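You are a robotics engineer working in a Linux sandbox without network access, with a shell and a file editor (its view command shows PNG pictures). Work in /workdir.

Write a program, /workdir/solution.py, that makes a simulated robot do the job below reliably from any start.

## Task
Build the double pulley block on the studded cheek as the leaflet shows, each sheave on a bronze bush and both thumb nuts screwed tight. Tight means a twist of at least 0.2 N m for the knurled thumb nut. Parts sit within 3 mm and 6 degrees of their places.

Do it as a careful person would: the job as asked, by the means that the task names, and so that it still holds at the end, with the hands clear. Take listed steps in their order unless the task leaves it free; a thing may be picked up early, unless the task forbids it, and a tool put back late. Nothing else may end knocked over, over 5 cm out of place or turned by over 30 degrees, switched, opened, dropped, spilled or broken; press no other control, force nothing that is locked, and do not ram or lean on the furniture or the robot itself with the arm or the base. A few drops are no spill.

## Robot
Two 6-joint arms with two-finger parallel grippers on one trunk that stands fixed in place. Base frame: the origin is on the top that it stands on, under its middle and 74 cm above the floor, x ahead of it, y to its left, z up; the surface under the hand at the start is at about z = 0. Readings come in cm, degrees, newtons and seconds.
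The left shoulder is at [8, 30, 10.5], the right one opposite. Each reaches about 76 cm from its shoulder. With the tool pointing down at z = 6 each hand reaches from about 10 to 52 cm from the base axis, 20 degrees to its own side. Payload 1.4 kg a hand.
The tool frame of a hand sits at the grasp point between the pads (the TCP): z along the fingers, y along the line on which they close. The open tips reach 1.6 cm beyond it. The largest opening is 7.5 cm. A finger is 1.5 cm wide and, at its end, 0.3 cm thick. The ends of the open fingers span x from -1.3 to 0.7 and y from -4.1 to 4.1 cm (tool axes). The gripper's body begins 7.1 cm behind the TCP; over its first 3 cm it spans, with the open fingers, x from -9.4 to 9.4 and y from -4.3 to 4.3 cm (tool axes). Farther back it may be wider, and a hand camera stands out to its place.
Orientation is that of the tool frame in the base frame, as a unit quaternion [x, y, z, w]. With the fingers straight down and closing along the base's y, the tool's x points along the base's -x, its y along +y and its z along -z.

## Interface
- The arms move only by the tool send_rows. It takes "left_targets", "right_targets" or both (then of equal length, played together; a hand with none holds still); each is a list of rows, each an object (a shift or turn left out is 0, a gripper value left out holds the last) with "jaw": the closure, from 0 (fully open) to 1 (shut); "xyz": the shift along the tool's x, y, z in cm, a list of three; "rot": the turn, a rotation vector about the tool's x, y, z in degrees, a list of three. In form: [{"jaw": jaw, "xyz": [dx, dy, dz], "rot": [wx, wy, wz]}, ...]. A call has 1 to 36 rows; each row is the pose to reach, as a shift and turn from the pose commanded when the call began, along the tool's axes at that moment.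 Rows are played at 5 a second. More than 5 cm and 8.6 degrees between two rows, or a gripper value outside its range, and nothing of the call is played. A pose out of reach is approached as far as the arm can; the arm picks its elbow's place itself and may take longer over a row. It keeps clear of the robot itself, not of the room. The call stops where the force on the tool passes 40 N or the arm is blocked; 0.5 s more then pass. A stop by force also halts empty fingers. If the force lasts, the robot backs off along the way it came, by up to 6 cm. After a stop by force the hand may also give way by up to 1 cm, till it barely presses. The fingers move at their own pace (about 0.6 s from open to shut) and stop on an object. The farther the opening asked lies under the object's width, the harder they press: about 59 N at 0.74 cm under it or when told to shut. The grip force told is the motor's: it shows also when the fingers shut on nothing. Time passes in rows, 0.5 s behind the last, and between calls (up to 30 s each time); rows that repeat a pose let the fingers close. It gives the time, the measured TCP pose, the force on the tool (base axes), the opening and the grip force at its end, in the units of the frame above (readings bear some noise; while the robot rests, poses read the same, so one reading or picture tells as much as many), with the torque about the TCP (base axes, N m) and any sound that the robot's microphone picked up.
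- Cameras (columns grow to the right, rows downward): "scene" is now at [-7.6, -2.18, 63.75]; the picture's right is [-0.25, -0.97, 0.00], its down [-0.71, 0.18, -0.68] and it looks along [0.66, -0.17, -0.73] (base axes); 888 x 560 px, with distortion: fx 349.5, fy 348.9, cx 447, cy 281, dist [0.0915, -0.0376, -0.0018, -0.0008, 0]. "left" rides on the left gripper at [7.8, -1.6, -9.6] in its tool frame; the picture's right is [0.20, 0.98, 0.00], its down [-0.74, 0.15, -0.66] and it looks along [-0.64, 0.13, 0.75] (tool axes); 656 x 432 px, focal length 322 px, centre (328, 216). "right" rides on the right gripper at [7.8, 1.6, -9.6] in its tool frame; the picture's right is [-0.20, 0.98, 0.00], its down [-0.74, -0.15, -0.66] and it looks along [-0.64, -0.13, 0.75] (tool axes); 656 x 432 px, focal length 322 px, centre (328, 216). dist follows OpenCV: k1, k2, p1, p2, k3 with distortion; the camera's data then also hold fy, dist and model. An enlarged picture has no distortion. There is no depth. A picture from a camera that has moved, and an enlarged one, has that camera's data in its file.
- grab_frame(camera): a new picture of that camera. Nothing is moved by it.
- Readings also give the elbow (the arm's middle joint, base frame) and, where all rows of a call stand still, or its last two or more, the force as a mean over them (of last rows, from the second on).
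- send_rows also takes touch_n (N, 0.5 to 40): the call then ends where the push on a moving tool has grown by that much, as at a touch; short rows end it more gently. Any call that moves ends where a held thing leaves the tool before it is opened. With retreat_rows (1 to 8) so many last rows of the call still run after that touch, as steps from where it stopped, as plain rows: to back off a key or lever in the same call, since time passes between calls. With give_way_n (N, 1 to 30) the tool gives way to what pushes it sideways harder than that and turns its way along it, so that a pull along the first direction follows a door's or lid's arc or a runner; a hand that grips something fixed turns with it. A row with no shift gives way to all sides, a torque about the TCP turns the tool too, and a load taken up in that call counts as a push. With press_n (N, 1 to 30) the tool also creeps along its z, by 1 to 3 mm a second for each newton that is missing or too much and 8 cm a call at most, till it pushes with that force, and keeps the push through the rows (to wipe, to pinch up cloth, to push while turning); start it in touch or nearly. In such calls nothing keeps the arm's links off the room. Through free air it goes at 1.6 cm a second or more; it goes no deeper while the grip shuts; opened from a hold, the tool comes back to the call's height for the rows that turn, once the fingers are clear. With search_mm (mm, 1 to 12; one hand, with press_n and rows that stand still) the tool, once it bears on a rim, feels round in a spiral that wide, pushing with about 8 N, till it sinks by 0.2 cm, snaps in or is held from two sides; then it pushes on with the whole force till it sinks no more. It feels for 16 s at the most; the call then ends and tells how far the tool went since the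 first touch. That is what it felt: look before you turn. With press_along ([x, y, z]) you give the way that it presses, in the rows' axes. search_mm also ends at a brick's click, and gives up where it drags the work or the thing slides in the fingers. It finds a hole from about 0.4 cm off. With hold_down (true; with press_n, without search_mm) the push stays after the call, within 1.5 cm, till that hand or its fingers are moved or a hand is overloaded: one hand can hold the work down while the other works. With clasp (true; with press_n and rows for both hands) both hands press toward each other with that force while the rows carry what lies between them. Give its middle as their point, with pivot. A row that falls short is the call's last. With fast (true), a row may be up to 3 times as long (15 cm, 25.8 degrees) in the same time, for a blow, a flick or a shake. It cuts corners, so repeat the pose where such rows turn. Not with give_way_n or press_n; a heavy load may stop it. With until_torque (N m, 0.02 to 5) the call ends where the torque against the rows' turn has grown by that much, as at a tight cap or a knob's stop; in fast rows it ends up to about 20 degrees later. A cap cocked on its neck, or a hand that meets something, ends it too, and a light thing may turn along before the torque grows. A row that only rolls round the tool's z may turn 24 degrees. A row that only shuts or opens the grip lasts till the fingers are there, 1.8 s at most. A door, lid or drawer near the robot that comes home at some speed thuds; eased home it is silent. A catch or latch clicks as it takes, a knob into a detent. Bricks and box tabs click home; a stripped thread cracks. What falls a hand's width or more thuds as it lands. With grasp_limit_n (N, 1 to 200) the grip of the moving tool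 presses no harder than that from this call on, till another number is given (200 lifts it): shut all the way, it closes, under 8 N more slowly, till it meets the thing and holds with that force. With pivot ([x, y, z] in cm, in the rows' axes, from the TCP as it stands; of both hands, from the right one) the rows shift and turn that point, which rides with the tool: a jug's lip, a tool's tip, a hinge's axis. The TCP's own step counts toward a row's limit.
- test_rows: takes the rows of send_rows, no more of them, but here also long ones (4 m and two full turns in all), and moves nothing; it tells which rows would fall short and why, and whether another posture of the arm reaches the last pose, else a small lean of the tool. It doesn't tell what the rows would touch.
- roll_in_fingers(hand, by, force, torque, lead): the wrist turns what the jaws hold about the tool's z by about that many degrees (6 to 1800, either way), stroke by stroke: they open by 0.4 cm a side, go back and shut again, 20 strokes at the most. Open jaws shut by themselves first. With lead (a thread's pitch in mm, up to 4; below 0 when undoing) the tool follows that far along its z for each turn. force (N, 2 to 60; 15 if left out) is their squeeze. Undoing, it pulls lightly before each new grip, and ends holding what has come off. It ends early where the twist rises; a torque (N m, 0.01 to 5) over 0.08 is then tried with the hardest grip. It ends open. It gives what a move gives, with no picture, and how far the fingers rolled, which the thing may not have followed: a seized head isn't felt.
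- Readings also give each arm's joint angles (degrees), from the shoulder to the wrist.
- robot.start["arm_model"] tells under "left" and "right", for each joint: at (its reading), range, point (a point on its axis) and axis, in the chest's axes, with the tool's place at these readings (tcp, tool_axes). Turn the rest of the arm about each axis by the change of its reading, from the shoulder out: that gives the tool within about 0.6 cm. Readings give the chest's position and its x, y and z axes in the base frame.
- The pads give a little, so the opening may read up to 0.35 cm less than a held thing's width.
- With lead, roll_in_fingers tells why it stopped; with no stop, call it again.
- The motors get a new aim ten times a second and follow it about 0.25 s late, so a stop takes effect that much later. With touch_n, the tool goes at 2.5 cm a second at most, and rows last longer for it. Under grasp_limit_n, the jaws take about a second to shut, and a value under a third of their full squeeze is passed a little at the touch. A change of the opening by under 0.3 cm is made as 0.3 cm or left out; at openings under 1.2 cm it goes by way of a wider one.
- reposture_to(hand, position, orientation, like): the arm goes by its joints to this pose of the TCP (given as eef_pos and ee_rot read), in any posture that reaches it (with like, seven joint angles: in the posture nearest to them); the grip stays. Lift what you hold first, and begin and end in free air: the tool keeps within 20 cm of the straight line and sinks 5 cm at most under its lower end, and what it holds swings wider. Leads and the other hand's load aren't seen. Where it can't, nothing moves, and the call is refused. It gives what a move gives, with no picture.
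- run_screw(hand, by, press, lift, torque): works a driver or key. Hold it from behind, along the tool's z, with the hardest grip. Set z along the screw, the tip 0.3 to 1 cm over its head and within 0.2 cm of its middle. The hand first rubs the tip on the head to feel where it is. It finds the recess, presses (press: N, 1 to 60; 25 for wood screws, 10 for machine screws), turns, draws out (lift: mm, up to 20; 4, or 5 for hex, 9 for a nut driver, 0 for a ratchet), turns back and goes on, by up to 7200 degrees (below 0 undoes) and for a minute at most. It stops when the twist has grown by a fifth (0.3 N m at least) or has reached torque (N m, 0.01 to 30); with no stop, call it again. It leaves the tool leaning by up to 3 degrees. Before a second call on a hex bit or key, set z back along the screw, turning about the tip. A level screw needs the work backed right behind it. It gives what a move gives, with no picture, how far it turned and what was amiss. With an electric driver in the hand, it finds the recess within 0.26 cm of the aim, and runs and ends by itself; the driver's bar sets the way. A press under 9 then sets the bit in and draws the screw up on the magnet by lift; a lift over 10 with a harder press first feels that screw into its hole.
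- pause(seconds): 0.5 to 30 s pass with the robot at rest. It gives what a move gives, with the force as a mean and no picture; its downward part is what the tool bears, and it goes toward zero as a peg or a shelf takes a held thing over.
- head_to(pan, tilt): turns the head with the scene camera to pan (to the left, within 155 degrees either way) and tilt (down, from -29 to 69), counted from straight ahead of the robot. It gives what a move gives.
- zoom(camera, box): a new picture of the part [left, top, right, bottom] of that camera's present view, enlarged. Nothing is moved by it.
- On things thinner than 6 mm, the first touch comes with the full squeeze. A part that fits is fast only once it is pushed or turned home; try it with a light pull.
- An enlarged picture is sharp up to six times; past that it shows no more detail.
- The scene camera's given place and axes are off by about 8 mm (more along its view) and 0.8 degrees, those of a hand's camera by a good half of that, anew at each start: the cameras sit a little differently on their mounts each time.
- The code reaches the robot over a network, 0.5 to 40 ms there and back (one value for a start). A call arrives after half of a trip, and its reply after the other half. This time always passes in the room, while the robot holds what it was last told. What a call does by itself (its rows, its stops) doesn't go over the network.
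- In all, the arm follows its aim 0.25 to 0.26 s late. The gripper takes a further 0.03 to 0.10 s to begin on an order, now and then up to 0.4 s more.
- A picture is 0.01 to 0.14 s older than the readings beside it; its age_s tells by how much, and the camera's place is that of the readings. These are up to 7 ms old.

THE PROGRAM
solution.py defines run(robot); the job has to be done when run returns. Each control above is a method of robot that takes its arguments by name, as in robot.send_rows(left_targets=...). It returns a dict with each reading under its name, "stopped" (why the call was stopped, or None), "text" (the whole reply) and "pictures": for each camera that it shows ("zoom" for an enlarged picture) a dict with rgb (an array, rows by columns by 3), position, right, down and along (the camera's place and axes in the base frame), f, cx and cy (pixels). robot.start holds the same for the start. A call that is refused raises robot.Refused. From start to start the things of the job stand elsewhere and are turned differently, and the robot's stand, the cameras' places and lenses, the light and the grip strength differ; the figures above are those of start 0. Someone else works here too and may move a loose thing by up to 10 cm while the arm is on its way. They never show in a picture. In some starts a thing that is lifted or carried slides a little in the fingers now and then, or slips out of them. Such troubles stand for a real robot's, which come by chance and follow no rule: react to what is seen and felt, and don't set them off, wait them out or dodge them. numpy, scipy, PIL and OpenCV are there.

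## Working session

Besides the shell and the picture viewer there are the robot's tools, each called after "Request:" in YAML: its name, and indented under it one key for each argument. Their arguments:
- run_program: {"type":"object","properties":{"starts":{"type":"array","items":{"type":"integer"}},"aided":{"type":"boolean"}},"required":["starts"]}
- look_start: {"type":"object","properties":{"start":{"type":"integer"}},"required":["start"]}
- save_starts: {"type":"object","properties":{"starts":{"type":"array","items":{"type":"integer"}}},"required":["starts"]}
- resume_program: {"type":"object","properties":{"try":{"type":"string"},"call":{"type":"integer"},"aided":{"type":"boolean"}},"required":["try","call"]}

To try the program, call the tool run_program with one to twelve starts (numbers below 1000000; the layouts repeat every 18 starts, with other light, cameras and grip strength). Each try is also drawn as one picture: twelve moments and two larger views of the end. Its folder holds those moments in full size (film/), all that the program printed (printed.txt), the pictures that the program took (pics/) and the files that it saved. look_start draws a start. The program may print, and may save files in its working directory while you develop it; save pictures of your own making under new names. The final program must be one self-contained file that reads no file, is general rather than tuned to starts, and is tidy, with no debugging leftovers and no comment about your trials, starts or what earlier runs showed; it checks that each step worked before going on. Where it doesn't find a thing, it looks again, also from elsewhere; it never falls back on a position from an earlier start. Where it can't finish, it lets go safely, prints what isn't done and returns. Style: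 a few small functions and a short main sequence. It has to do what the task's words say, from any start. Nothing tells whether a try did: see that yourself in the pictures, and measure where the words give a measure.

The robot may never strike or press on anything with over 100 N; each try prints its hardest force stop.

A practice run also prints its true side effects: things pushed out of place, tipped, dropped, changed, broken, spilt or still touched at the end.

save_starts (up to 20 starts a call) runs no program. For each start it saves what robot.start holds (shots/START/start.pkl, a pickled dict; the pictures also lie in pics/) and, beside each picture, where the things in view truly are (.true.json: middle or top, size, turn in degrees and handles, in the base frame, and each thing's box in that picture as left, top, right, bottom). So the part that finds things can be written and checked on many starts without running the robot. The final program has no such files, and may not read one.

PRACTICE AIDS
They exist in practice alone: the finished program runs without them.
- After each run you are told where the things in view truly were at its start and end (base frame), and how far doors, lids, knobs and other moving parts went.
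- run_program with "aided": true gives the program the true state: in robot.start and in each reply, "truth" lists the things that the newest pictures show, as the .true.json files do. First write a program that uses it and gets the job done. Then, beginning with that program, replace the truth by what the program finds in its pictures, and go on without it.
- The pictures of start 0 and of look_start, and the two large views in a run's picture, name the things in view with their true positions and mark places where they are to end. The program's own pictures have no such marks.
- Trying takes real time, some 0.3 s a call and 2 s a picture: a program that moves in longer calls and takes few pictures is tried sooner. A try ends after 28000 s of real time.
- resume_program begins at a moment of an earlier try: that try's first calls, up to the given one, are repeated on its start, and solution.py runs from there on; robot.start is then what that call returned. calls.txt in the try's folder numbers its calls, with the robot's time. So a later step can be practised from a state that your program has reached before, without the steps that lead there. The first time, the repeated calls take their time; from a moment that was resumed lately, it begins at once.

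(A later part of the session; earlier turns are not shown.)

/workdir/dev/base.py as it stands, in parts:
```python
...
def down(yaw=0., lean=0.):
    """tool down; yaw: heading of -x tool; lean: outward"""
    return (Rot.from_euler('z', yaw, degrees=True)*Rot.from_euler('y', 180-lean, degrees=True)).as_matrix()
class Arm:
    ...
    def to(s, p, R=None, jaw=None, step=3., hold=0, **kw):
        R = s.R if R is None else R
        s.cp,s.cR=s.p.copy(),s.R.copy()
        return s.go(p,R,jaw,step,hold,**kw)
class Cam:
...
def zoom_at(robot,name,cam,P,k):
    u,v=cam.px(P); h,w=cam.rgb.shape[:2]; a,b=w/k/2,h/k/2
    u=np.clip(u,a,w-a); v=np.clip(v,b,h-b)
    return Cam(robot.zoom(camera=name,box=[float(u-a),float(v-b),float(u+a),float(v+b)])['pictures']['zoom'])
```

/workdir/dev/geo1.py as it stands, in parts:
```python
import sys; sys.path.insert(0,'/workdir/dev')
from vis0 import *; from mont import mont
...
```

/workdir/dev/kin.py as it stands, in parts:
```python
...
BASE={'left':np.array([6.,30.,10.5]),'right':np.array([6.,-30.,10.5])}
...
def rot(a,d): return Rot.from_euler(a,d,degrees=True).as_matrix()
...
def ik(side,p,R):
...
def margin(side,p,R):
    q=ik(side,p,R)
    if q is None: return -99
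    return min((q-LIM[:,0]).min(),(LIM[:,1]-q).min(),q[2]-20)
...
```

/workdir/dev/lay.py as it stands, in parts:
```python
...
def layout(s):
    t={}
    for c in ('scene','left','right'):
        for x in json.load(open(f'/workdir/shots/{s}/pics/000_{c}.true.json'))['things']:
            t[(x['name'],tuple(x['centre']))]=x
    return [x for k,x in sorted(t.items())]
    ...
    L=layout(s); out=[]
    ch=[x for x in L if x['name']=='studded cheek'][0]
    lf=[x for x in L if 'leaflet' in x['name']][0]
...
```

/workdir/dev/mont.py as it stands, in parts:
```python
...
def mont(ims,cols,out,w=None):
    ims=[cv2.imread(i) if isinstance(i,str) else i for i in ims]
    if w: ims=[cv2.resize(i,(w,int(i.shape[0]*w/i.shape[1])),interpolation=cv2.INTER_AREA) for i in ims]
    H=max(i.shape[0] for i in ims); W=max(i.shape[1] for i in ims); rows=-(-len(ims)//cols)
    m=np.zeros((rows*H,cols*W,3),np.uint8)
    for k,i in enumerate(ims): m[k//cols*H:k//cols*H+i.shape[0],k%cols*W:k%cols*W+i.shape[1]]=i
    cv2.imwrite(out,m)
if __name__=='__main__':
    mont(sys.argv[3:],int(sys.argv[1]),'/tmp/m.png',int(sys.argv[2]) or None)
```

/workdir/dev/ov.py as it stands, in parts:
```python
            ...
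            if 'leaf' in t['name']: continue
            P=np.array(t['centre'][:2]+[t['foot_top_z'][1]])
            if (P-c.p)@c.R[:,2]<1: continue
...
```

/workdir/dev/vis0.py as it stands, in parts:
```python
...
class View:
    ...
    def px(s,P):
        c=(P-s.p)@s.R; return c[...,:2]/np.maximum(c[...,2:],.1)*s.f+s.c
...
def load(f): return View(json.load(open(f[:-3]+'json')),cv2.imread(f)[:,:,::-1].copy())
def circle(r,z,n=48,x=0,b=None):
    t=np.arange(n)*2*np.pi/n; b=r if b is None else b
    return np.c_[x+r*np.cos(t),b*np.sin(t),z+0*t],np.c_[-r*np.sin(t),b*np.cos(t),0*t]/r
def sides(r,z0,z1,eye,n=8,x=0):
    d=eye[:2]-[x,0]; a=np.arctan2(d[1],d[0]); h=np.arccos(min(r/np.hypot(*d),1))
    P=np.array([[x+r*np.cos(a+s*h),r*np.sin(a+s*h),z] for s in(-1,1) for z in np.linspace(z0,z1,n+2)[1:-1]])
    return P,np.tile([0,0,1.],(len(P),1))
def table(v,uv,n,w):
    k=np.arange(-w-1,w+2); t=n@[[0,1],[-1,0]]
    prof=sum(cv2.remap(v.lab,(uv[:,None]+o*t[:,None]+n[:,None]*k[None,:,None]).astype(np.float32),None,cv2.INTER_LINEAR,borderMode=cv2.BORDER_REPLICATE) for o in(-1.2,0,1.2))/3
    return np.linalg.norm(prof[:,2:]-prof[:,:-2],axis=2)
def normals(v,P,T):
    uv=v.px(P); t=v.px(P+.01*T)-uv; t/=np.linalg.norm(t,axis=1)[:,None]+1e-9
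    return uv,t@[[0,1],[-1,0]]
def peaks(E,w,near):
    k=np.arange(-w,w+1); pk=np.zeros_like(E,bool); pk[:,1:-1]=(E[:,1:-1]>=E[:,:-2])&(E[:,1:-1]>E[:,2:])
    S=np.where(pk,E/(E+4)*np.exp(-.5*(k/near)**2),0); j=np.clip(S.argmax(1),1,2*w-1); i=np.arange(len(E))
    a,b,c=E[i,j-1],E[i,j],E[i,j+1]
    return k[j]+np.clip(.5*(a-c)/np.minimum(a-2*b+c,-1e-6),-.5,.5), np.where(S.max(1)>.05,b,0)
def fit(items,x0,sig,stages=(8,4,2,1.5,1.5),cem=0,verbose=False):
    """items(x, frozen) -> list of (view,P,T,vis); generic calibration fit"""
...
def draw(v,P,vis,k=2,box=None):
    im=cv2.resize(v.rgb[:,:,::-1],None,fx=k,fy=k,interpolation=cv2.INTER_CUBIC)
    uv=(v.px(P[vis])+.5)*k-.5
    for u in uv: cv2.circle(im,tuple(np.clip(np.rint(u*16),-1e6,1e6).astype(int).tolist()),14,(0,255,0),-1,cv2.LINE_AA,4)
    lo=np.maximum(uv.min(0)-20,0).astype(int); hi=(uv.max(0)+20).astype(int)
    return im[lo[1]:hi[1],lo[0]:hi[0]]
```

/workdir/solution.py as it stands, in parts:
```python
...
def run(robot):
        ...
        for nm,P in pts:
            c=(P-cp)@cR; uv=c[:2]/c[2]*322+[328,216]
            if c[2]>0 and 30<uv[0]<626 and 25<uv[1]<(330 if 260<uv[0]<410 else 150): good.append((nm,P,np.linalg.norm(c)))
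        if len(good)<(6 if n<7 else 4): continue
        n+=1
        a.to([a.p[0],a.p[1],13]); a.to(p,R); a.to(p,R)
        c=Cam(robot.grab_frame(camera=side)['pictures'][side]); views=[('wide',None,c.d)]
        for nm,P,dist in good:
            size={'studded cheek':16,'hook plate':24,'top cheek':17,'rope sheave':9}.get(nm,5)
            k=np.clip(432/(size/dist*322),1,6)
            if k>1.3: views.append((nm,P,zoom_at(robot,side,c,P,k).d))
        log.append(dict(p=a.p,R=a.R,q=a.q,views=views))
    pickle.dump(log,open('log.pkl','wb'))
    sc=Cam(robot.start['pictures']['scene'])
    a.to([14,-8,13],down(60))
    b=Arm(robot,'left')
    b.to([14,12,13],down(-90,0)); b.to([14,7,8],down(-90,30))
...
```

View /tmp/m.png

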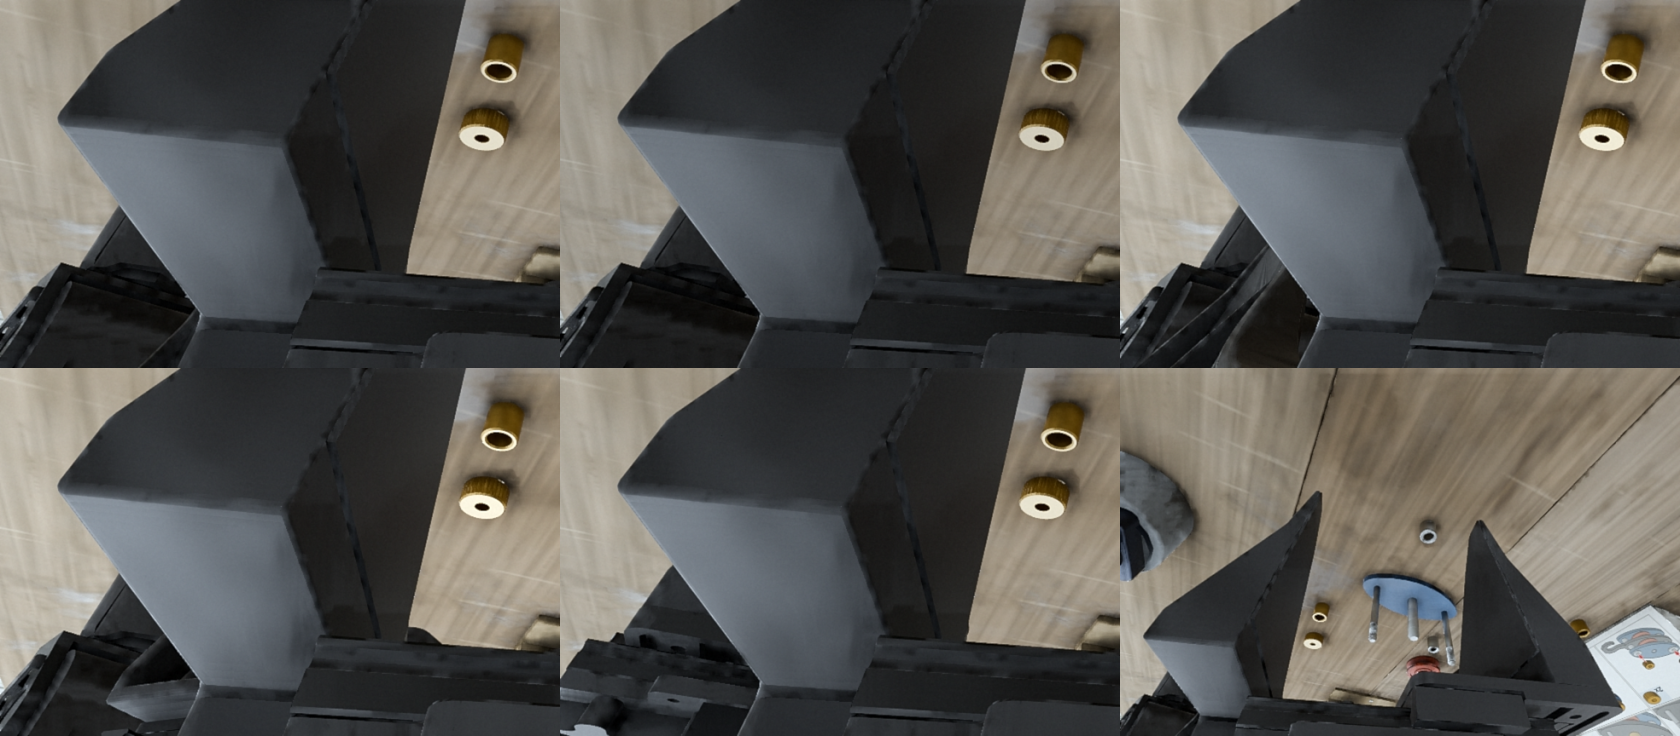

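```bash
cd /workdir; cat > dev/geo2.py <<'E'
import sys; sys.path.insert(0,'/workdir/dev')
from vis0 import *; from mont import mont; from lay import layout
import pickle
def tube(r,h,c): return [(r-c,0),(r,c),(r,h-c),(r-c,h)]
def bore(r,h,c): return [(r+c,0),(r,c),(r,h-c),(r+c,h)]
G=dict(b_r=.9,b_i=.615,b_c=.085,b_h=1.8,s_r=.795,s_i=.436,s_c=.085,s_h=1.8,n_r=1.27,n_f=1.186,n_i=.429,n_h=1.2,
 v_r=2.63,v_c=.1,v_m1=2.12,v_m2=1.34,v_i=.92,v_ic=.12,v_h=1.65,w_r=1.15,w_i=.44,w_h=.25,
 p_a=6.4,p_b=2.95,p_h=.8,p_x=4.8,p_x2=4.8,p_ho=.45,p_hc=.63,t_r=.4,t_f=.23,t_h=7.7,t_c=.25,t_th=5.95,a_r=.6,a_f=.42,a_h=5.9,a_c=.25)
def shapes(g):
    g=type('G',(),g)
    plate=lambda holes:dict(x=0,sq=g.p_b/g.p_a,out=[(g.p_a,0),(g.p_a,g.p_h)],holes=holes,marks=[])
    L=lambda out,holes=(),marks=(),x=0:dict(x=x,sq=1,out=out,holes=holes,marks=marks)
    pl=[plate([(x,[(r,0),(r,g.p_h)]) for x,r in((-g.p_x,g.p_ho),(0,g.p_hc),(g.p_x2,g.p_ho))])]
    return {'bronze bush':[L(tube(g.b_r,g.b_h,g.b_c),[(0,bore(g.b_i,g.b_h,g.b_c))])],
    'steel spacer':[L(tube(g.s_r,g.s_h,g.s_c),[(0,bore(g.s_i,g.s_h,g.s_c))])],
    'knurled thumb nut':[L(tube(g.n_r,g.n_h,g.n_r-g.n_f),[(0,[(g.n_i,0),(g.n_i,g.n_h)])])],
    'rope sheave':[L(tube(g.v_r,g.v_h,g.v_c),[(0,bore(g.v_i,g.v_h,g.v_ic))],[(g.v_m1,g.v_h),(g.v_m2,g.v_h)])],
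    'thick washer':[L([(g.w_r,0),(g.w_r,g.w_h)],[(0,[(g.w_i,0),(g.w_i,g.w_h)])])],
    'top cheek':pl,'hook plate':pl,
    'studded cheek':[plate([]),L([(g.a_r,g.p_h),(g.a_r,g.a_h-g.a_c),(g.a_f,g.a_h)])]+[L([(g.t_r,g.p_h),(g.t_r,g.t_th),(g.t_r,g.t_h-g.t_c),(g.t_f,g.t_h)],x=x) for x in(-g.p_x,g.p_x2)]}
STEPS=np.r_[.04,.08,.14,np.arange(.22,10,.15)]
def edges(sh,eye,vis=True):
    E=[]
    for s in sh:
        for r,z in list(s['out'])+list(s['marks']): E.append(circle(r,z,96 if r>4 else 48 if r>2 else 32 if r>.7 else 20,s['x'],r*s['sq']))
        for x,pr in s['holes']:
            for r,z in pr: E.append(circle(r,z,24,x))
        if s['sq']==1:
            (r,z0),(_,z1)=max(zip(s['out'],s['out'][1:]),key=lambda e:e[1][1]-e[0][1]); E.append(sides(r,z0,z1,eye,6 if len(sh)==1 else 14,s['x']))
    P=np.vstack([e[0] for e in E]); T=np.vstack([e[1] for e in E])
    if not vis: return P,T,None
    d=eye-P; d/=np.linalg.norm(d,axis=1)[:,None]; Q=P[:,None]+d[:,None]*STEPS[None,:,None]; hid=np.zeros(len(P),bool)
    for s in sh:
        r,z=np.array(s['out']).T; m=(np.hypot(Q[...,0]-s['x'],Q[...,1]/s['sq'])<np.interp(Q[...,2],z,r)-.004)&(Q[...,2]>z[0])&(Q[...,2]<z[-1])
        for x,pr in s['holes']:
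            r,z=np.array(pr).T; m&=np.hypot(Q[...,0]-x,Q[...,1])>np.interp(Q[...,2],z,r)+.004
        hid|=m.any(1)
    return P,T,~hid
def things(s):
    out=[]
    for t in layout(s):
        if 'leaflet' in t['name']: continue
        R=Rot.from_euler('z',t['yaw'],degrees=True).as_matrix(); o=np.array(t['centre'][:2]+[t['foot_top_z'][0]])
        if 'hook' in t['name']: o=o-R[:,0]*3.45
        out.append((t['name'],R,o,np.array(t['centre'])))
    return out
def fingermask(v):
    g=cv2.GaussianBlur(v.rgb,(0,0),2).astype(int); m=((g.max(2)<100)&(g[...,0]-g[...,2]<14)&(g[...,2]-g[...,0]<22)).astype(np.uint8)
    m=cv2.morphologyEx(m,cv2.MORPH_OPEN,np.ones((25,25)));return cv2.dilate(m,np.ones((15,15)))
def campose(v,TH,SH,cem=3,sig=(.5,.5,.5,.03,.03,.03)):
    Ps,Ts=[],[]; mk=fingermask(v)
    for nm,R,o,_ in TH:
        if (o-v.p)@v.R[:,2]<3: continue
        P,T,V=edges(SH[nm],(v.p-o)@R); P=P[V]@R.T+o; T=T[V]@R.T; uv=np.rint(v.px(P)).astype(int)
        ok=(uv>=0).all(1)&(uv<[656,432]).all(1); ok[ok]=mk[uv[ok,1],uv[ok,0]]==0
        Ps.append(P[ok]); Ts.append(T[ok])
    P=np.vstack(Ps); T=np.vstack(Ts); V=np.ones(len(P),bool)
    if len(P)<150: return None
    def items(x):
        D=Rot.from_rotvec(x[3:]).as_matrix(); return [(v,(P-v.p-x[:3])@D+v.p,T@D,V)]
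    x,q,sd=fit(items,np.zeros(6),sig,cem=cem,stages=(2,1.5,1.))
    return x,q,sd,len(P),items(x)[0]
if __name__=='__main__':
    log=pickle.load(open('runs/007_start0/log.pkl','rb')); TH=things(0); SH=shapes(G); keys=list(G)
    poses=[]; obs=[]
    for i,e in enumerate(log):
        v=View(e['views'][0][2]); x,q,sd,n,_=campose(v,TH,SH); print(i,x[:3],np.degrees(x[3:]),round(q,2),n); poses.append(x)
        for nm,P,d in e['views'][1:]:
            k=min(range(len(TH)),key=lambda k:np.linalg.norm(TH[k][3]-P)+(0 if TH[k][0].startswith(nm) else 99)); z=View(d); obs.append((i,k,z,fingermask(z)))
    n=len(log); m=len(TH); cache={}
    def items(x):
        C=x[:6*n].reshape(n,6); O=x[6*n:6*n+4*m].reshape(m,4); sh=shapes(dict(zip(keys,x[6*n+4*m:]))); out=[]
        for j,(i,k,v,mk) in enumerate(obs):
            nm,R,o,_=TH[k]; o=o+O[k,:3]; R=Rot.from_rotvec([0,0,O[k,3]]).as_matrix()@R; D=Rot.from_rotvec(C[i,3:]).as_matrix()
            P,T,V=edges(sh[nm],(v.p+C[i,:3]-o)@R,j not in cache); P=(P@R.T+o-v.p-C[i,:3])@D+v.p
            if j not in cache:
                uv=np.rint(v.px(P)).astype(int); ok=V&(uv>=0).all(1)&(uv<[656,432]).all(1); ok[ok]=mk[uv[ok,1],uv[ok,0]]==0; cache[j]=ok
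            out.append((v,P,T@R.T@D,cache[j]))
        return out
    so=np.array([[.03,.03,.03 if TH[k][2][2]>0 else .001,.006] for k in range(m)]).ravel()
    x0=np.r_[np.ravel(poses),np.zeros(4*m),list(G.values())]; sig=np.r_[np.tile([.2,.2,.2,.01,.01,.01],n),so*.3,[.05]*len(G)]
    x,q,sd=fit(items,x0,sig,stages=(8,6,4,3,3,2,2,1.5,1.5))
    print(q); print(x[:6*n].reshape(n,6)*[1,1,1,57.3,57.3,57.3]); print(x[6*n:6*n+4*m].reshape(m,4).T)
    print({k:round(float(a),3) for k,a in zip(keys,x[6*n+4*m:])})
    it=items(x); ims=[]; seen={}
    for (i,k,v,mk),(v,P,T,V) in zip(obs,it):
        nm=TH[k][0]
        if V.sum()>40 and nm[:3] in('stu','top','hoo','thi') and seen.get(nm,0)<(5 if nm[:3]=='stu' else 2): seen[nm]=seen.get(nm,0)+1; ims.append(draw(v,P,V,1))
    mont(ims,3,'/tmp/m.png')
E
time python3 dev/geo2.py
```

```text
0 [0.104 0.006 0.047] [-0.237 -0.358  0.642] 0.73 1169
1 [-0.057  0.362 -0.063] [ 0.791 -0.231  0.677] 0.68 1214
2 [-0.044  0.218  0.014] [-0.12  -0.598  0.977] 0.69 1547
3 [0.06  0.239 0.025] [-0.264 -0.546  0.83 ] 0.72 1146
4 [-0.101  0.358 -0.043] [ 0.832 -0.184  0.601] 0.67 1468
5 [-0.003  0.146 -0.081] [-0.459 -0.758  0.725] 0.64 1582
6 [-0.032  0.478  0.012] [ 0.7   -0.497  0.96 ] 0.68 1517
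7 [-0.014  0.554  0.029] [ 0.058 -1.222  0.774] 0.65 787
8 [-0.026  0.361  0.107] [-0.061 -0.816  0.928] 0.74 853
0.8106694560669456
[[ 0.073  0.003  0.077 -0.274 -0.396  0.731]
 [-0.132  0.385 -0.06   0.753 -0.314  0.799]
 [-0.05   0.199  0.008 -0.171 -0.609  1.028]
 [-0.018  0.167  0.066 -0.172 -0.574  1.013]
 [-0.185  0.336 -0.021  0.825 -0.364  0.601]
 [ 0.054  0.111 -0.035 -0.411 -0.595  0.753]
 [-0.083  0.406 -0.     0.812 -0.594  0.931]
 [ 0.177  0.385  0.02   0.333 -0.949  1.017]
 [-0.003  0.224  0.1    0.144 -0.77   0.911]]
[[ 0.012  0.     0.001 -0.048  0.03   0.01   0.     0.021  0.02  -0.013  0.001  0.031 -0.008 -0.046 -0.012]
 [-0.005  0.    -0.008 -0.044  0.042 -0.02   0.     0.003  0.036 -0.001 -0.031  0.001 -0.007  0.035 -0.002]
 [ 0.     0.     0.005  0.    -0.    -0.     0.    -0.    -0.     0.     0.     0.    -0.003 -0.004 -0.011]
 [-0.     0.     0.001 -0.     0.    -0.     0.    -0.     0.    -0.     0.    -0.007  0.    -0.     0.001]]
{'b_r': 0.91, 'b_i': 0.621, 'b_c': 0.082, 'b_h': 1.764, 's_r': 0.802, 's_i': 0.44, 's_c': 0.085, 's_h': 1.806, 'n_r': 1.299, 'n_f': 1.201, 'n_i': 0.431, 'n_h': 1.192, 'v_r': 2.646, 'v_c': 0.101, 'v_m1': 2.14, 'v_m2': 1.35, 'v_i': 0.928, 'v_ic': 0.123, 'v_h': 1.642, 'w_r': 1.151, 'w_i': 0.437, 'w_h': 0.249, 'p_a': 6.22, 'p_b': 2.899, 'p_h': 0.78, 'p_x': 4.698, 'p_x2': 4.696, 'p_ho': 0.466, 'p_hc': 0.652, 't_r': 0.396, 't_f': 0.24, 't_h': 7.71, 't_c': 0.211, 't_th': 5.786, 'a_r': 0.601, 'a_f': 0.402, 'a_h': 6.009, 'a_c': 0.264}
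real	1m54.096s
user	2m5.812s
sys	0m3.148s
```

View /tmp/m.png

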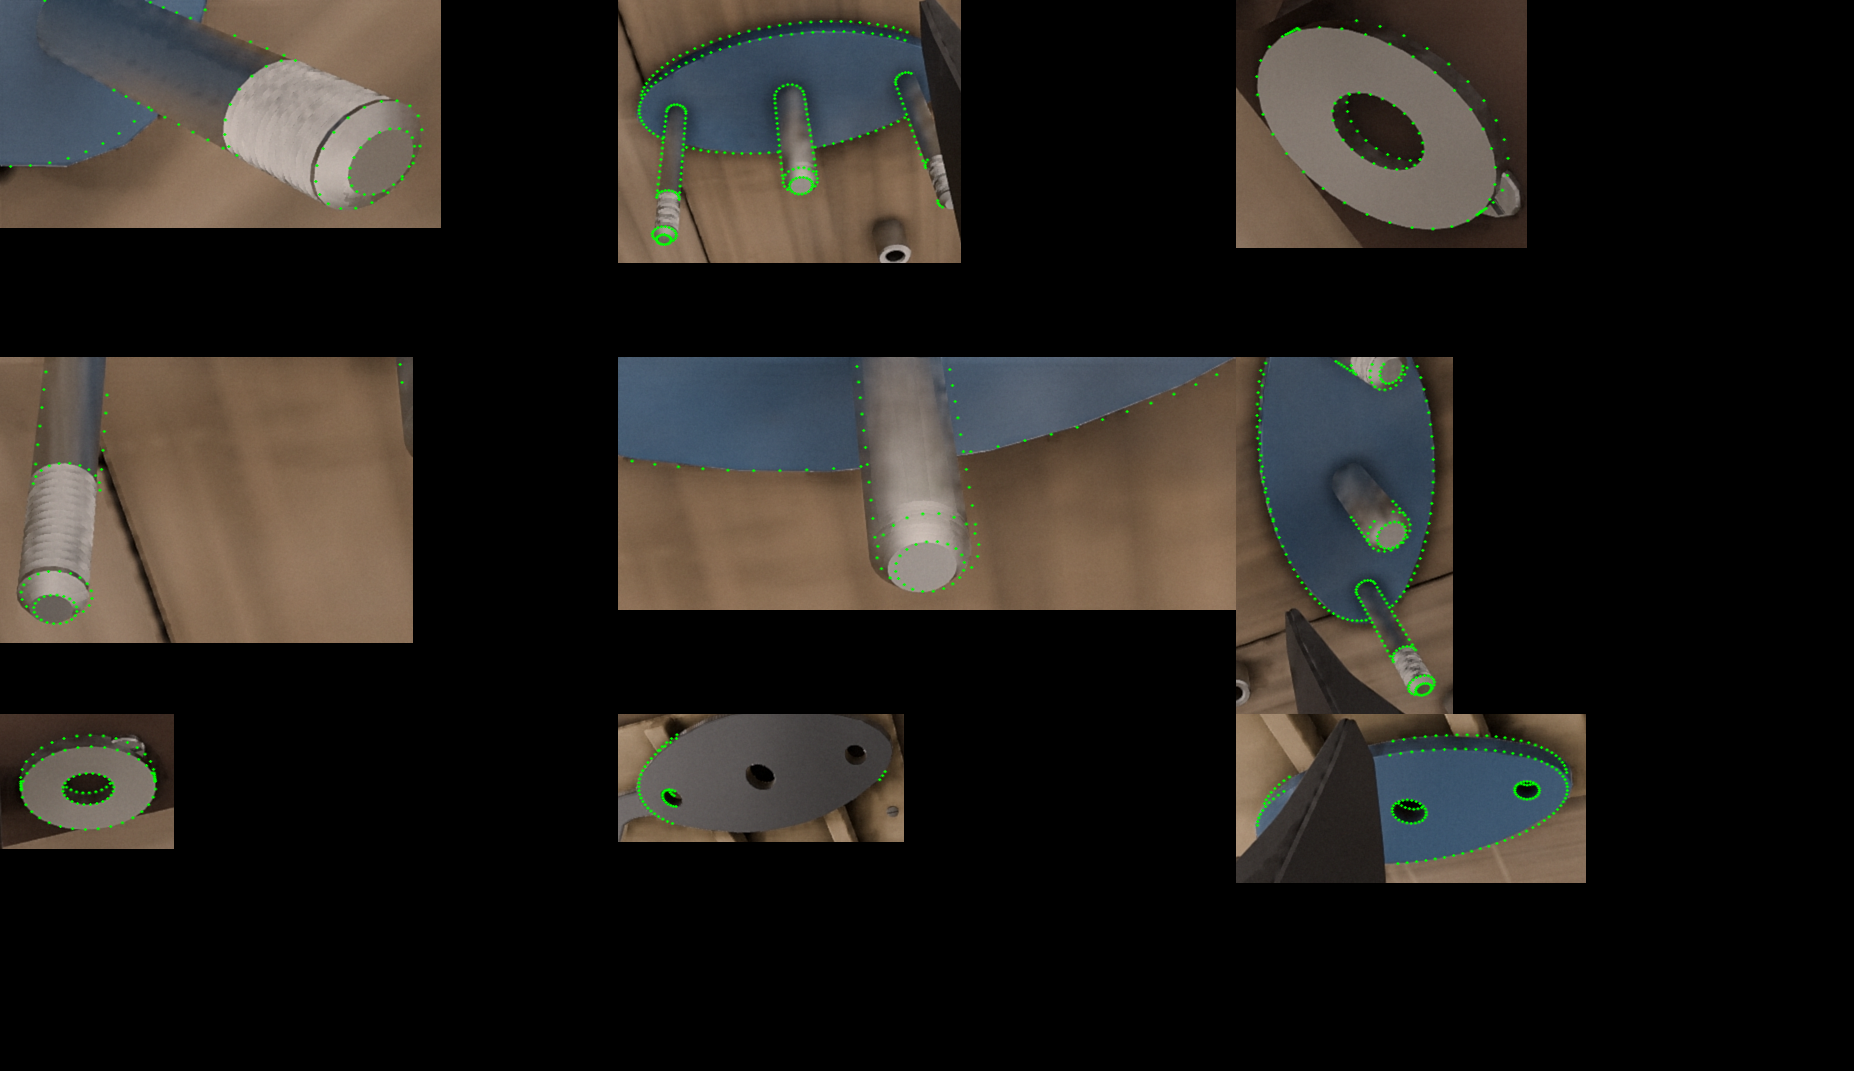

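```bash
cd /workdir; cat > solution.py <<'E'
import sys; sys.path.insert(0,'/workdir/dev')
from base import *
import kin
def run(robot):
    T=robot.start['truth']
    a=Arm(robot,'right'); side='right'; log=[]
    for nm,k in(('top cheek',1.6),('hook',1.1),('studded',1.5)):
        t=[t for t in T if nm in t['name']][0]; P=np.array(t['centre'][:2]+[t['foot_top_z'][1] if nm!='studded' else .8])
        d=P[:2]-kin.BASE[side][:2]; az=np.degrees(np.arctan2(d[1],d[0])) if nm!='studded' else 80
        for lean in(-12,-8,-4,0):
            R=down(az,lean); cam=P+[0,0,20]-2.5*np.array([np.cos(np.radians(az)),np.sin(np.radians(az)),0]); p=cam-R@[7.8,1.6,-9.6]
            if kin.margin(side,p,R)>1: break
        print(nm,lean,p,kin.margin(side,p,R))
        a.to([a.p[0],a.p[1],13]); a.to(p,R); a.to(p,R)
        c=Cam(robot.grab_frame(camera=side)['pictures'][side])
        log.append(dict(name=nm,wide=c.d,zoom=zoom_at(robot,side,c,P,k).d))
    pickle.dump(log,open('log.pkl','wb'))
    sc=Cam(robot.start['pictures']['scene']); out=[]
    a.to([20,-8,20],down(60,10))
    for nm,R,j in(('side',kin.rot('z',90)@kin.rot('y',-90)@kin.rot('z',0)@kin.rot('y',180),.6),('side',None,1),('front',kin.rot('z',90)@kin.rot('y',-90)@kin.rot('z',-60)@kin.rot('y',180),.6),('front',kin.rot('z',90)@kin.rot('y',-90)@kin.rot('z',40)@kin.rot('y',180),.6)):
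        R=a.R if R is None else R; p=[20,12,28]
        print(kin.ik(side,p,R)); a.to(p,R,jaw=j,hold=4); a.to(p,R)
        out.append(dict(p=a.p,R=a.R,open=a.open,zoom=zoom_at(robot,'scene',sc,a.p+a.R@[-2,0,-4],2.5).d,z2=zoom_at(robot,'scene',sc,a.p+a.R@[0,0,-.5],6).d,own=robot.grab_frame(camera='right')['pictures']['right']))
    pickle.dump(out,open('fing.pkl','wb'))
E
```

```text
(no output)
```

Request:
run_program:
  starts: [0]
  aided: true

```text
start 0: the program ran to its end; ended at 29 s after 36 calls; force stops 0; side effects: none; picture: runs/008_start0/film.png
truly, at the start (base frame, cm): studded cheek middle [29.1, -0.1, 3.9], turned 178.0 degrees; hook plate middle [31.5, -37.9, 2.2], turned -90.0 degrees; top cheek middle [40.7, -35.3, 2.2], turned -90.0 degrees; bronze bush middle [19.9, -7.0, 0.9], turned 19.0 degrees; rope sheave middle [38.5, -13.8, 0.8], turned -9.0 degrees; steel spacer middle [51.5, -24.3, 0.9], turned -141.0 degrees; steel spacer middle [25.6, 9.7, 0.9], turned 48.0 degrees; bronze bush middle [51.7, 5.1, 0.9], turned 147.0 degrees; rope sheave middle [42.2, 29.6, 0.8], turned -131.0 degrees; steel spacer middle [42.1, 3.0, 0.9], turned -108.0 degrees; steel spacer middle [36.2, -7.0, 0.9], turned 90.0 degrees; thick washer middle [46.5, -7.0, 2.3], turned -90.0 degrees; thick washer middle [47.1, -10.9, 0.9], turned -89.0 degrees; knurled thumb nut middle [20.9, -14.1, 0.6], turned -69.0 degrees; knurled thumb nut middle [42.5, -23.1, 0.6], turned 21.0 degrees; pulley leaflet middle [65.8, -8.9, 13.3], turned -90.0 degrees
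truly, at the end (base frame, cm): studded cheek middle [29.1, -0.1, 3.9], turned 178.0 degrees; top cheek middle [40.7, -35.3, 2.2], turned -90.0 degrees; bronze bush middle [19.9, -7.0, 0.9], turned 19.0 degrees; steel spacer middle [51.5, -24.3, 0.9], turned -141.0 degrees; steel spacer middle [25.6, 9.7, 0.9], turned 48.0 degrees; bronze bush middle [51.7, 5.1, 0.9], turned 147.0 degrees; rope sheave middle [42.2, 29.6, 0.8], turned -131.0 degrees; knurled thumb nut middle [20.9, -14.1, 0.6], turned -69.0 degrees; knurled thumb nut middle [42.5, -23.1, 0.6], turned 21.0 degrees
top cheek 0 [ 45.7  -37.68  13.  ] -7.124646212506818
hook -8 [ 34.74 -40.58  12.01] 2.0840216599964805
studded 0 [31.6   4.84 11.2 ] -13.54045278149745
[ 61.11 -11.66 124.44 -22.78  61.11  -0.  ]
[ 60.91 -11.53 124.4  -22.93  60.51  -0.03]
[ 54.93  -6.   124.82 -28.82  54.93  60.  ]
[ 66.23 -14.16 128.72 -24.56  66.23 -40.  ]
```

```bash
cd /workdir; python3 - <<'E'
import sys; sys.path.insert(0,'dev')
import pickle; from mont import mont
o=pickle.load(open('runs/008_start0/fing.pkl','rb'));l=pickle.load(open('runs/008_start0/log.pkl','rb'))
mont([o[i][k]['rgb'][:,:,::-1] for k in('zoom','z2') for i in(0,2,3)]+[x['zoom']['rgb'][:,:,::-1] for x in l],3,'/tmp/m.png',560)
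E
```

```text
(no output)
```

View /tmp/m.png

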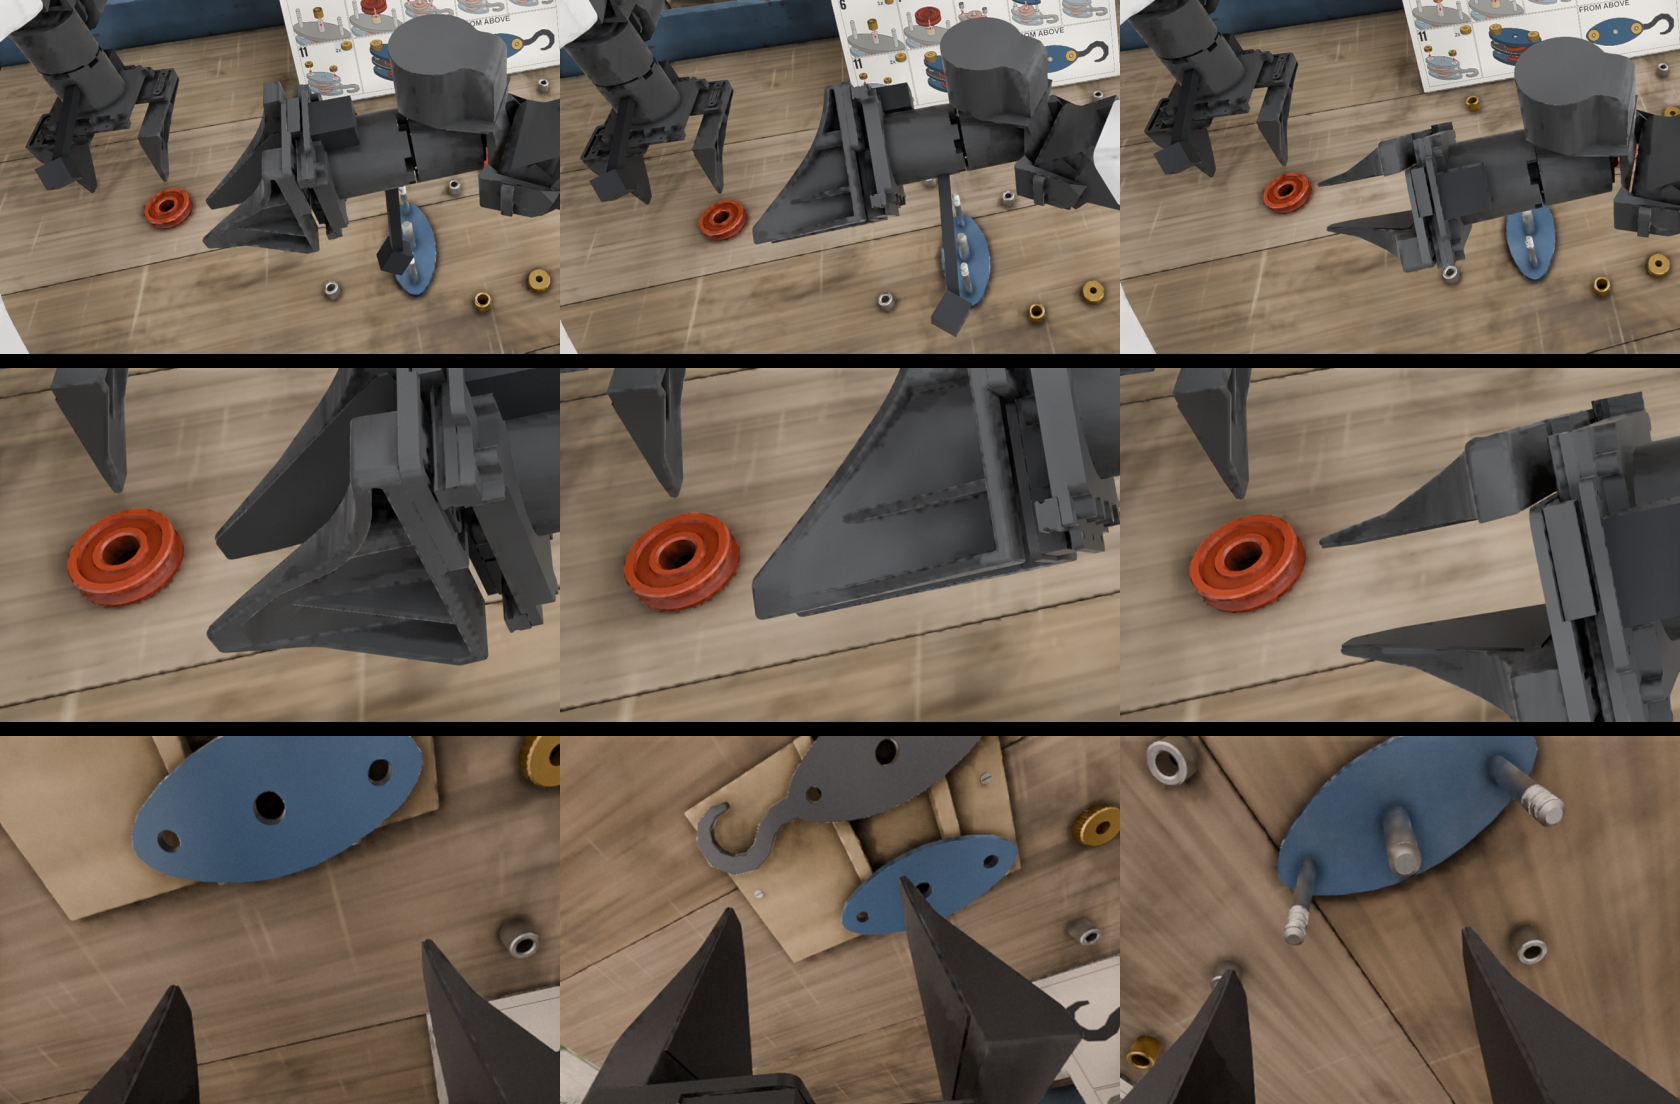

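```bash
cd /workdir; cat > dev/geo3.py <<'E'
import sys; sys.path.insert(0,'/workdir/dev')
from geo2 import *
G.update({'b_r': 0.91, 'b_i': 0.621, 'b_c': 0.082, 'b_h': 1.8, 's_r': 0.8, 's_i': 0.44, 'n_r': 1.3, 'n_f': 1.2, 'n_i': 0.43, 'v_r': 2.65, 'v_m1': 2.14, 'v_m2': 1.35, 'v_i': 0.93, 'w_i': 0.44, 'p_a': 6.3, 'p_b': 2.9, 'p_x': 4.7, 'p_x2': 4.7, 'p_ho': 0.465, 'p_hc': 0.65, 't_f': 0.24, 't_c': 0.21, 't_th': 5.8, 'a_f': 0.4, 'a_h': 6.0, 'a_c': 0.27})
def rect(v,o,ax,ay,xr,yr,k=50):
    X,Y=np.meshgrid(np.arange(xr[0],xr[1],1/k),np.arange(yr[1],yr[0],-1/k))
    im=cv2.remap(v.rgb[:,:,::-1].copy(),v.px(o+X[...,None]*ax+Y[...,None]*ay).astype(np.float32),None,cv2.INTER_CUBIC)
    for x in range(int(np.ceil(xr[0])),int(xr[1])+1):
        for y in range(int(np.ceil(yr[0])),int(yr[1])+1):
            cv2.circle(im,(int((x-xr[0])*k),int((yr[1]-y)*k)),3 if x==0 or y==0 else 1,(0,255,0),-1)
    return im
if __name__=='__main__':
    TH=things(0); SH=shapes(G); ims=[]
    l=pickle.load(open('runs/008_start0/log.pkl','rb')); l7=pickle.load(open('runs/007_start0/log.pkl','rb'))
    for wide,zoom,nm in((l[0]['wide'],l[0]['zoom'],'top'),(l7[8]['views'][0][2],l7[8]['views'][1][2],'hook'),(l[1]['wide'],l[1]['zoom'],'hook'),(l7[5]['views'][0][2],l7[5]['views'][1][2],'stud')):
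        v=View(wide); x,q,*_=campose(v,TH,SH); z=View(zoom); z.p=z.p+x[:3]; z.R=Rot.from_rotvec(x[3:]).as_matrix()@z.R
        _,R,o,_=[t for t in TH if t[0].startswith(nm)][0]; print(q)
        ims.append(rect(z,o+[0,0,.8],R[:,0],R[:,1],(-7,14.),(-4,4),40))
    o=pickle.load(open('runs/008_start0/fing.pkl','rb'))
    e=o[2]; ims.append(rect(View(e['zoom']),e['p']+e['R'][:,1]*1.5*np.sign(e['R'][2,1]),e['R'][:,2],e['R'][:,0],(-19,2.),(-10,10),25))
    e=o[3]; ims.append(rect(View(e['zoom']),e['p']-e['R'][:,0]*2,e['R'][:,2],e['R'][:,1],(-19,2.),(-7,7),35)); print(e['open'])
    mont(ims,2,'/tmp/m.png')
E
python3 dev/geo3.py
```

```text
0.708029197080292
0.7538461538461538
0.6777546777546778
0.7056579783852511
2.99
```

View /tmp/m.png

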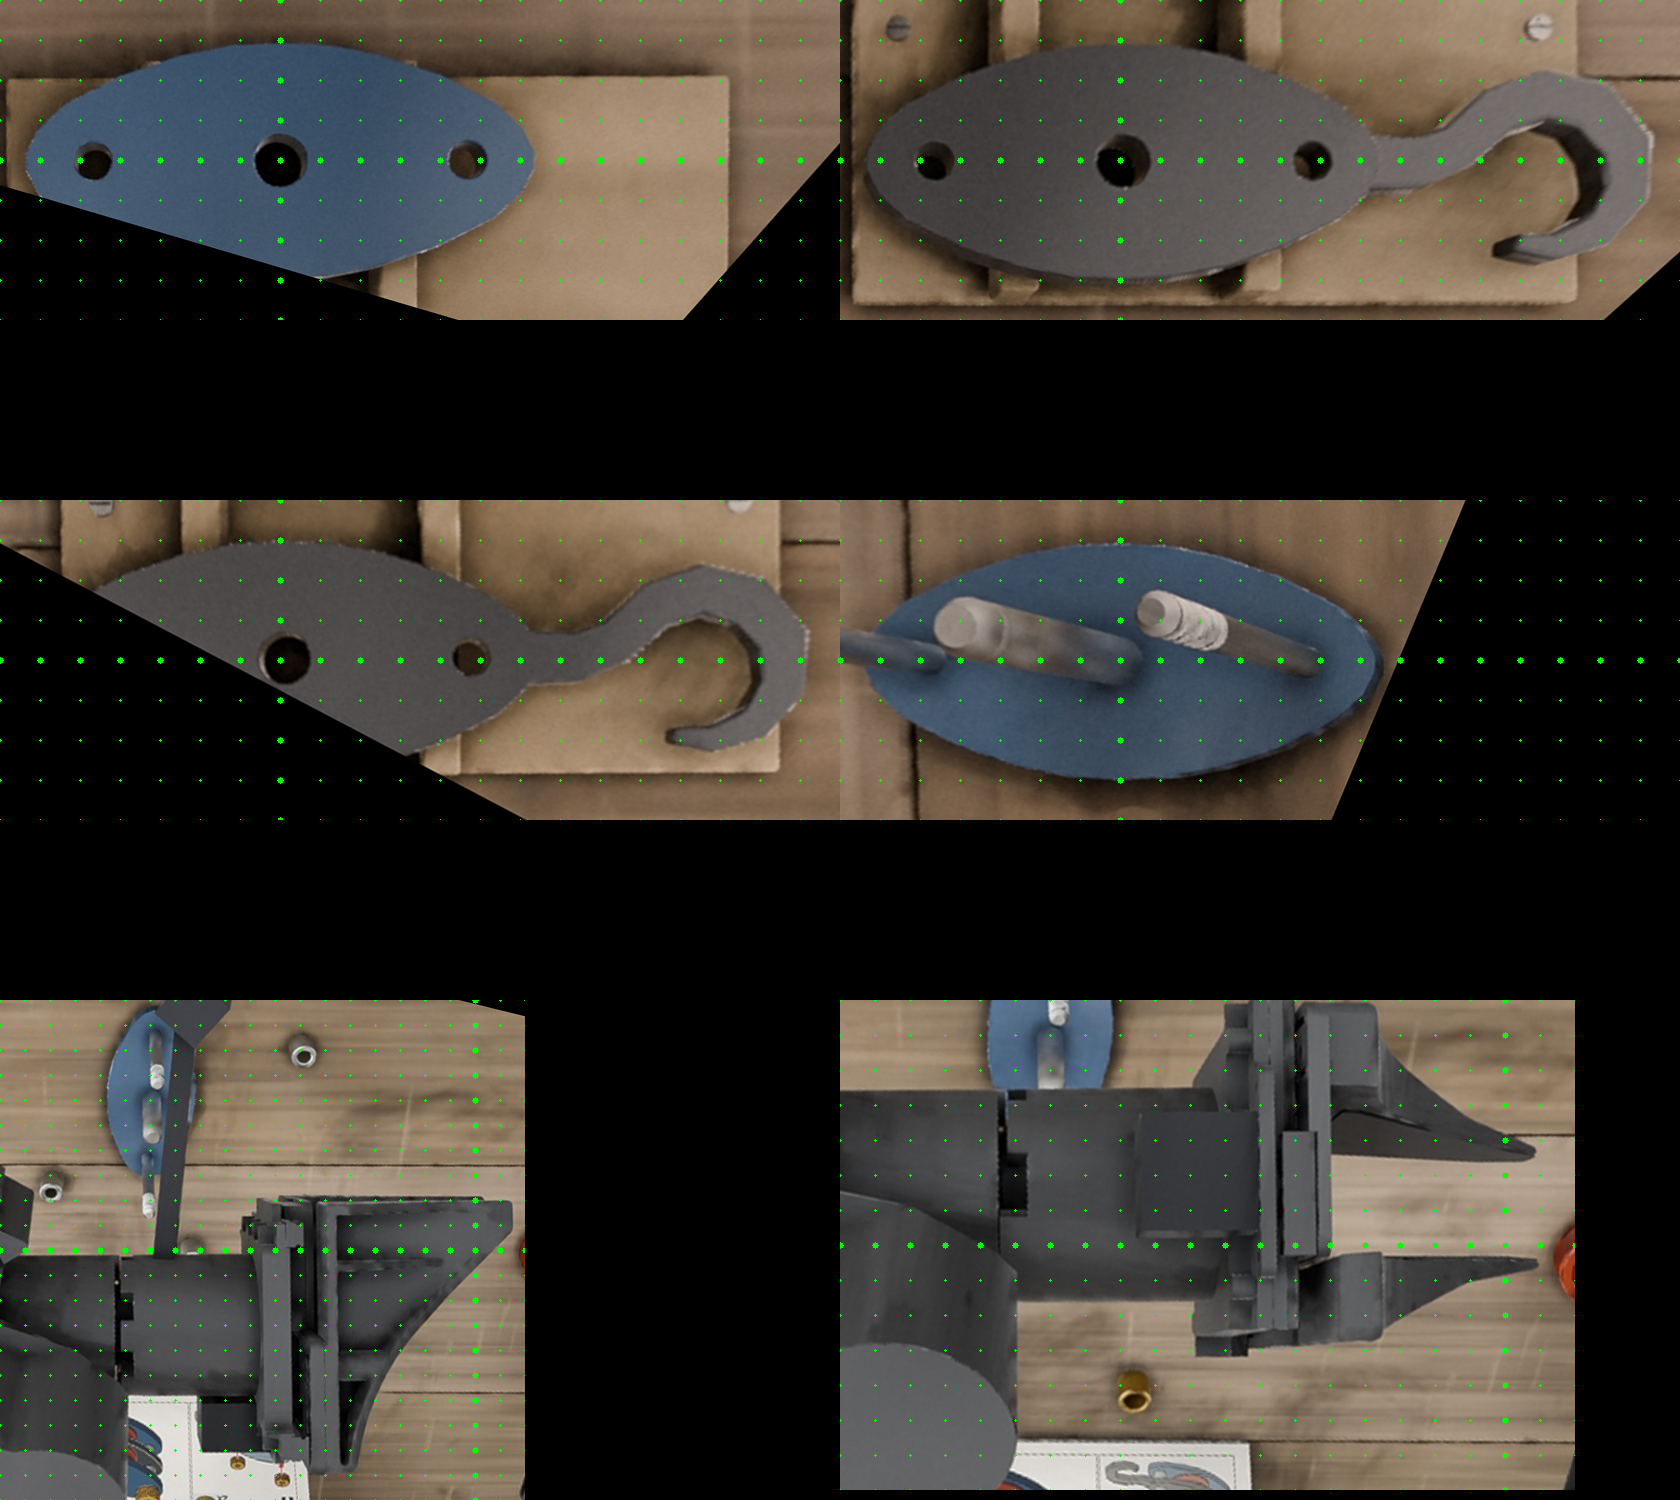

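```bash
cd /workdir; cat > dev/geo4.py <<'E'
import sys; sys.path.insert(0,'/workdir/dev')
from geo3 import *
TH=things(0); SH=shapes(G)
l=pickle.load(open('runs/008_start0/log.pkl','rb')); l7=pickle.load(open('runs/007_start0/log.pkl','rb'))
pts=[]
for wide,zoom,nm in((l[0]['wide'],l[0]['zoom'],'top'),(l[2]['wide'],l[2]['zoom'],'stud'),(l7[5]['views'][0][2],l7[5]['views'][1][2],'stud'),(l7[1]['views'][0][2],l7[1]['views'][1][2],'stud')):
    v=View(wide); x,q,*_=campose(v,TH,SH); z=View(zoom); z.p=z.p+x[:3]; z.R=Rot.from_rotvec(x[3:]).as_matrix()@z.R
    _,R,o,_=[t for t in TH if t[0].startswith(nm)][0]
    P,T=circle(6.3,.8,240,0,2.9); eye=(z.p-o)@R; nrm=np.c_[T[:,1],-T[:,0],0*T[:,0]]; far=((eye-P)*nrm).sum(1)<0
    uv,n=normals(z,P@R.T+o,T@R.T); d,e=peaks(table(z,uv,n,12),12,6); ok=far&(e>12)&(uv>12).all(1)&(uv<[640,420]).all(1)
    pts.append(np.array([((z.at(u,o[2]+.8)-o)@R)[:2] for u in (uv+n*d[:,None])[ok]])); print(ok.sum())
def res(x,fun):
    r=[]
    for i,p in enumerate(pts):
        dx,dy,a=x[3+3*i:6+3*i]; p=(p-[dx,dy])@[[1,-a],[a,1]]; t=np.linspace(0,np.pi/2,400); C=fun(t,*x[:3]); q=abs(p)
        j=np.linalg.norm(q[:,None]-C[None],axis=2).argmin(1); T=np.gradient(C,axis=0); T/=np.linalg.norm(T,axis=1)[:,None]
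        r.append((q-C[j])[:,0]*T[j,1]-(q-C[j])[:,1]*T[j,0])
    return np.r_[np.concatenate(r),x[3:]*.3]
for name,fun,k in(('cos2',lambda t,a,b,k:np.c_[a*np.cos(t),b*np.sin(t)*(1-k*np.cos(t)**2)],.1),('pow',lambda t,a,b,k:np.c_[a*np.cos(t),b*np.sin(t)**k],1.2),('sin',lambda t,a,b,k:np.c_[a*np.cos(t),b*np.sin(t)*(1-k+k*np.sin(t))],.1)):
    s=least_squares(res,[6.4,2.95,k]+[0]*12,args=(fun,),loss='cauchy',f_scale=.02); print(name,s.x[:3],np.median(abs(s.fun)),np.percentile(abs(s.fun),85))
E
python3 dev/geo4.py
```

```text
157
128
144
83
cos2 [6.377 2.946 0.172] 0.010244379721452082 0.024744973941256215
pow [6.432 2.929 1.26 ] 0.01912048448929143 0.04048522876495161
sin [6.397 2.937 0.289] 0.014810396892590004 0.03213237680141924
```

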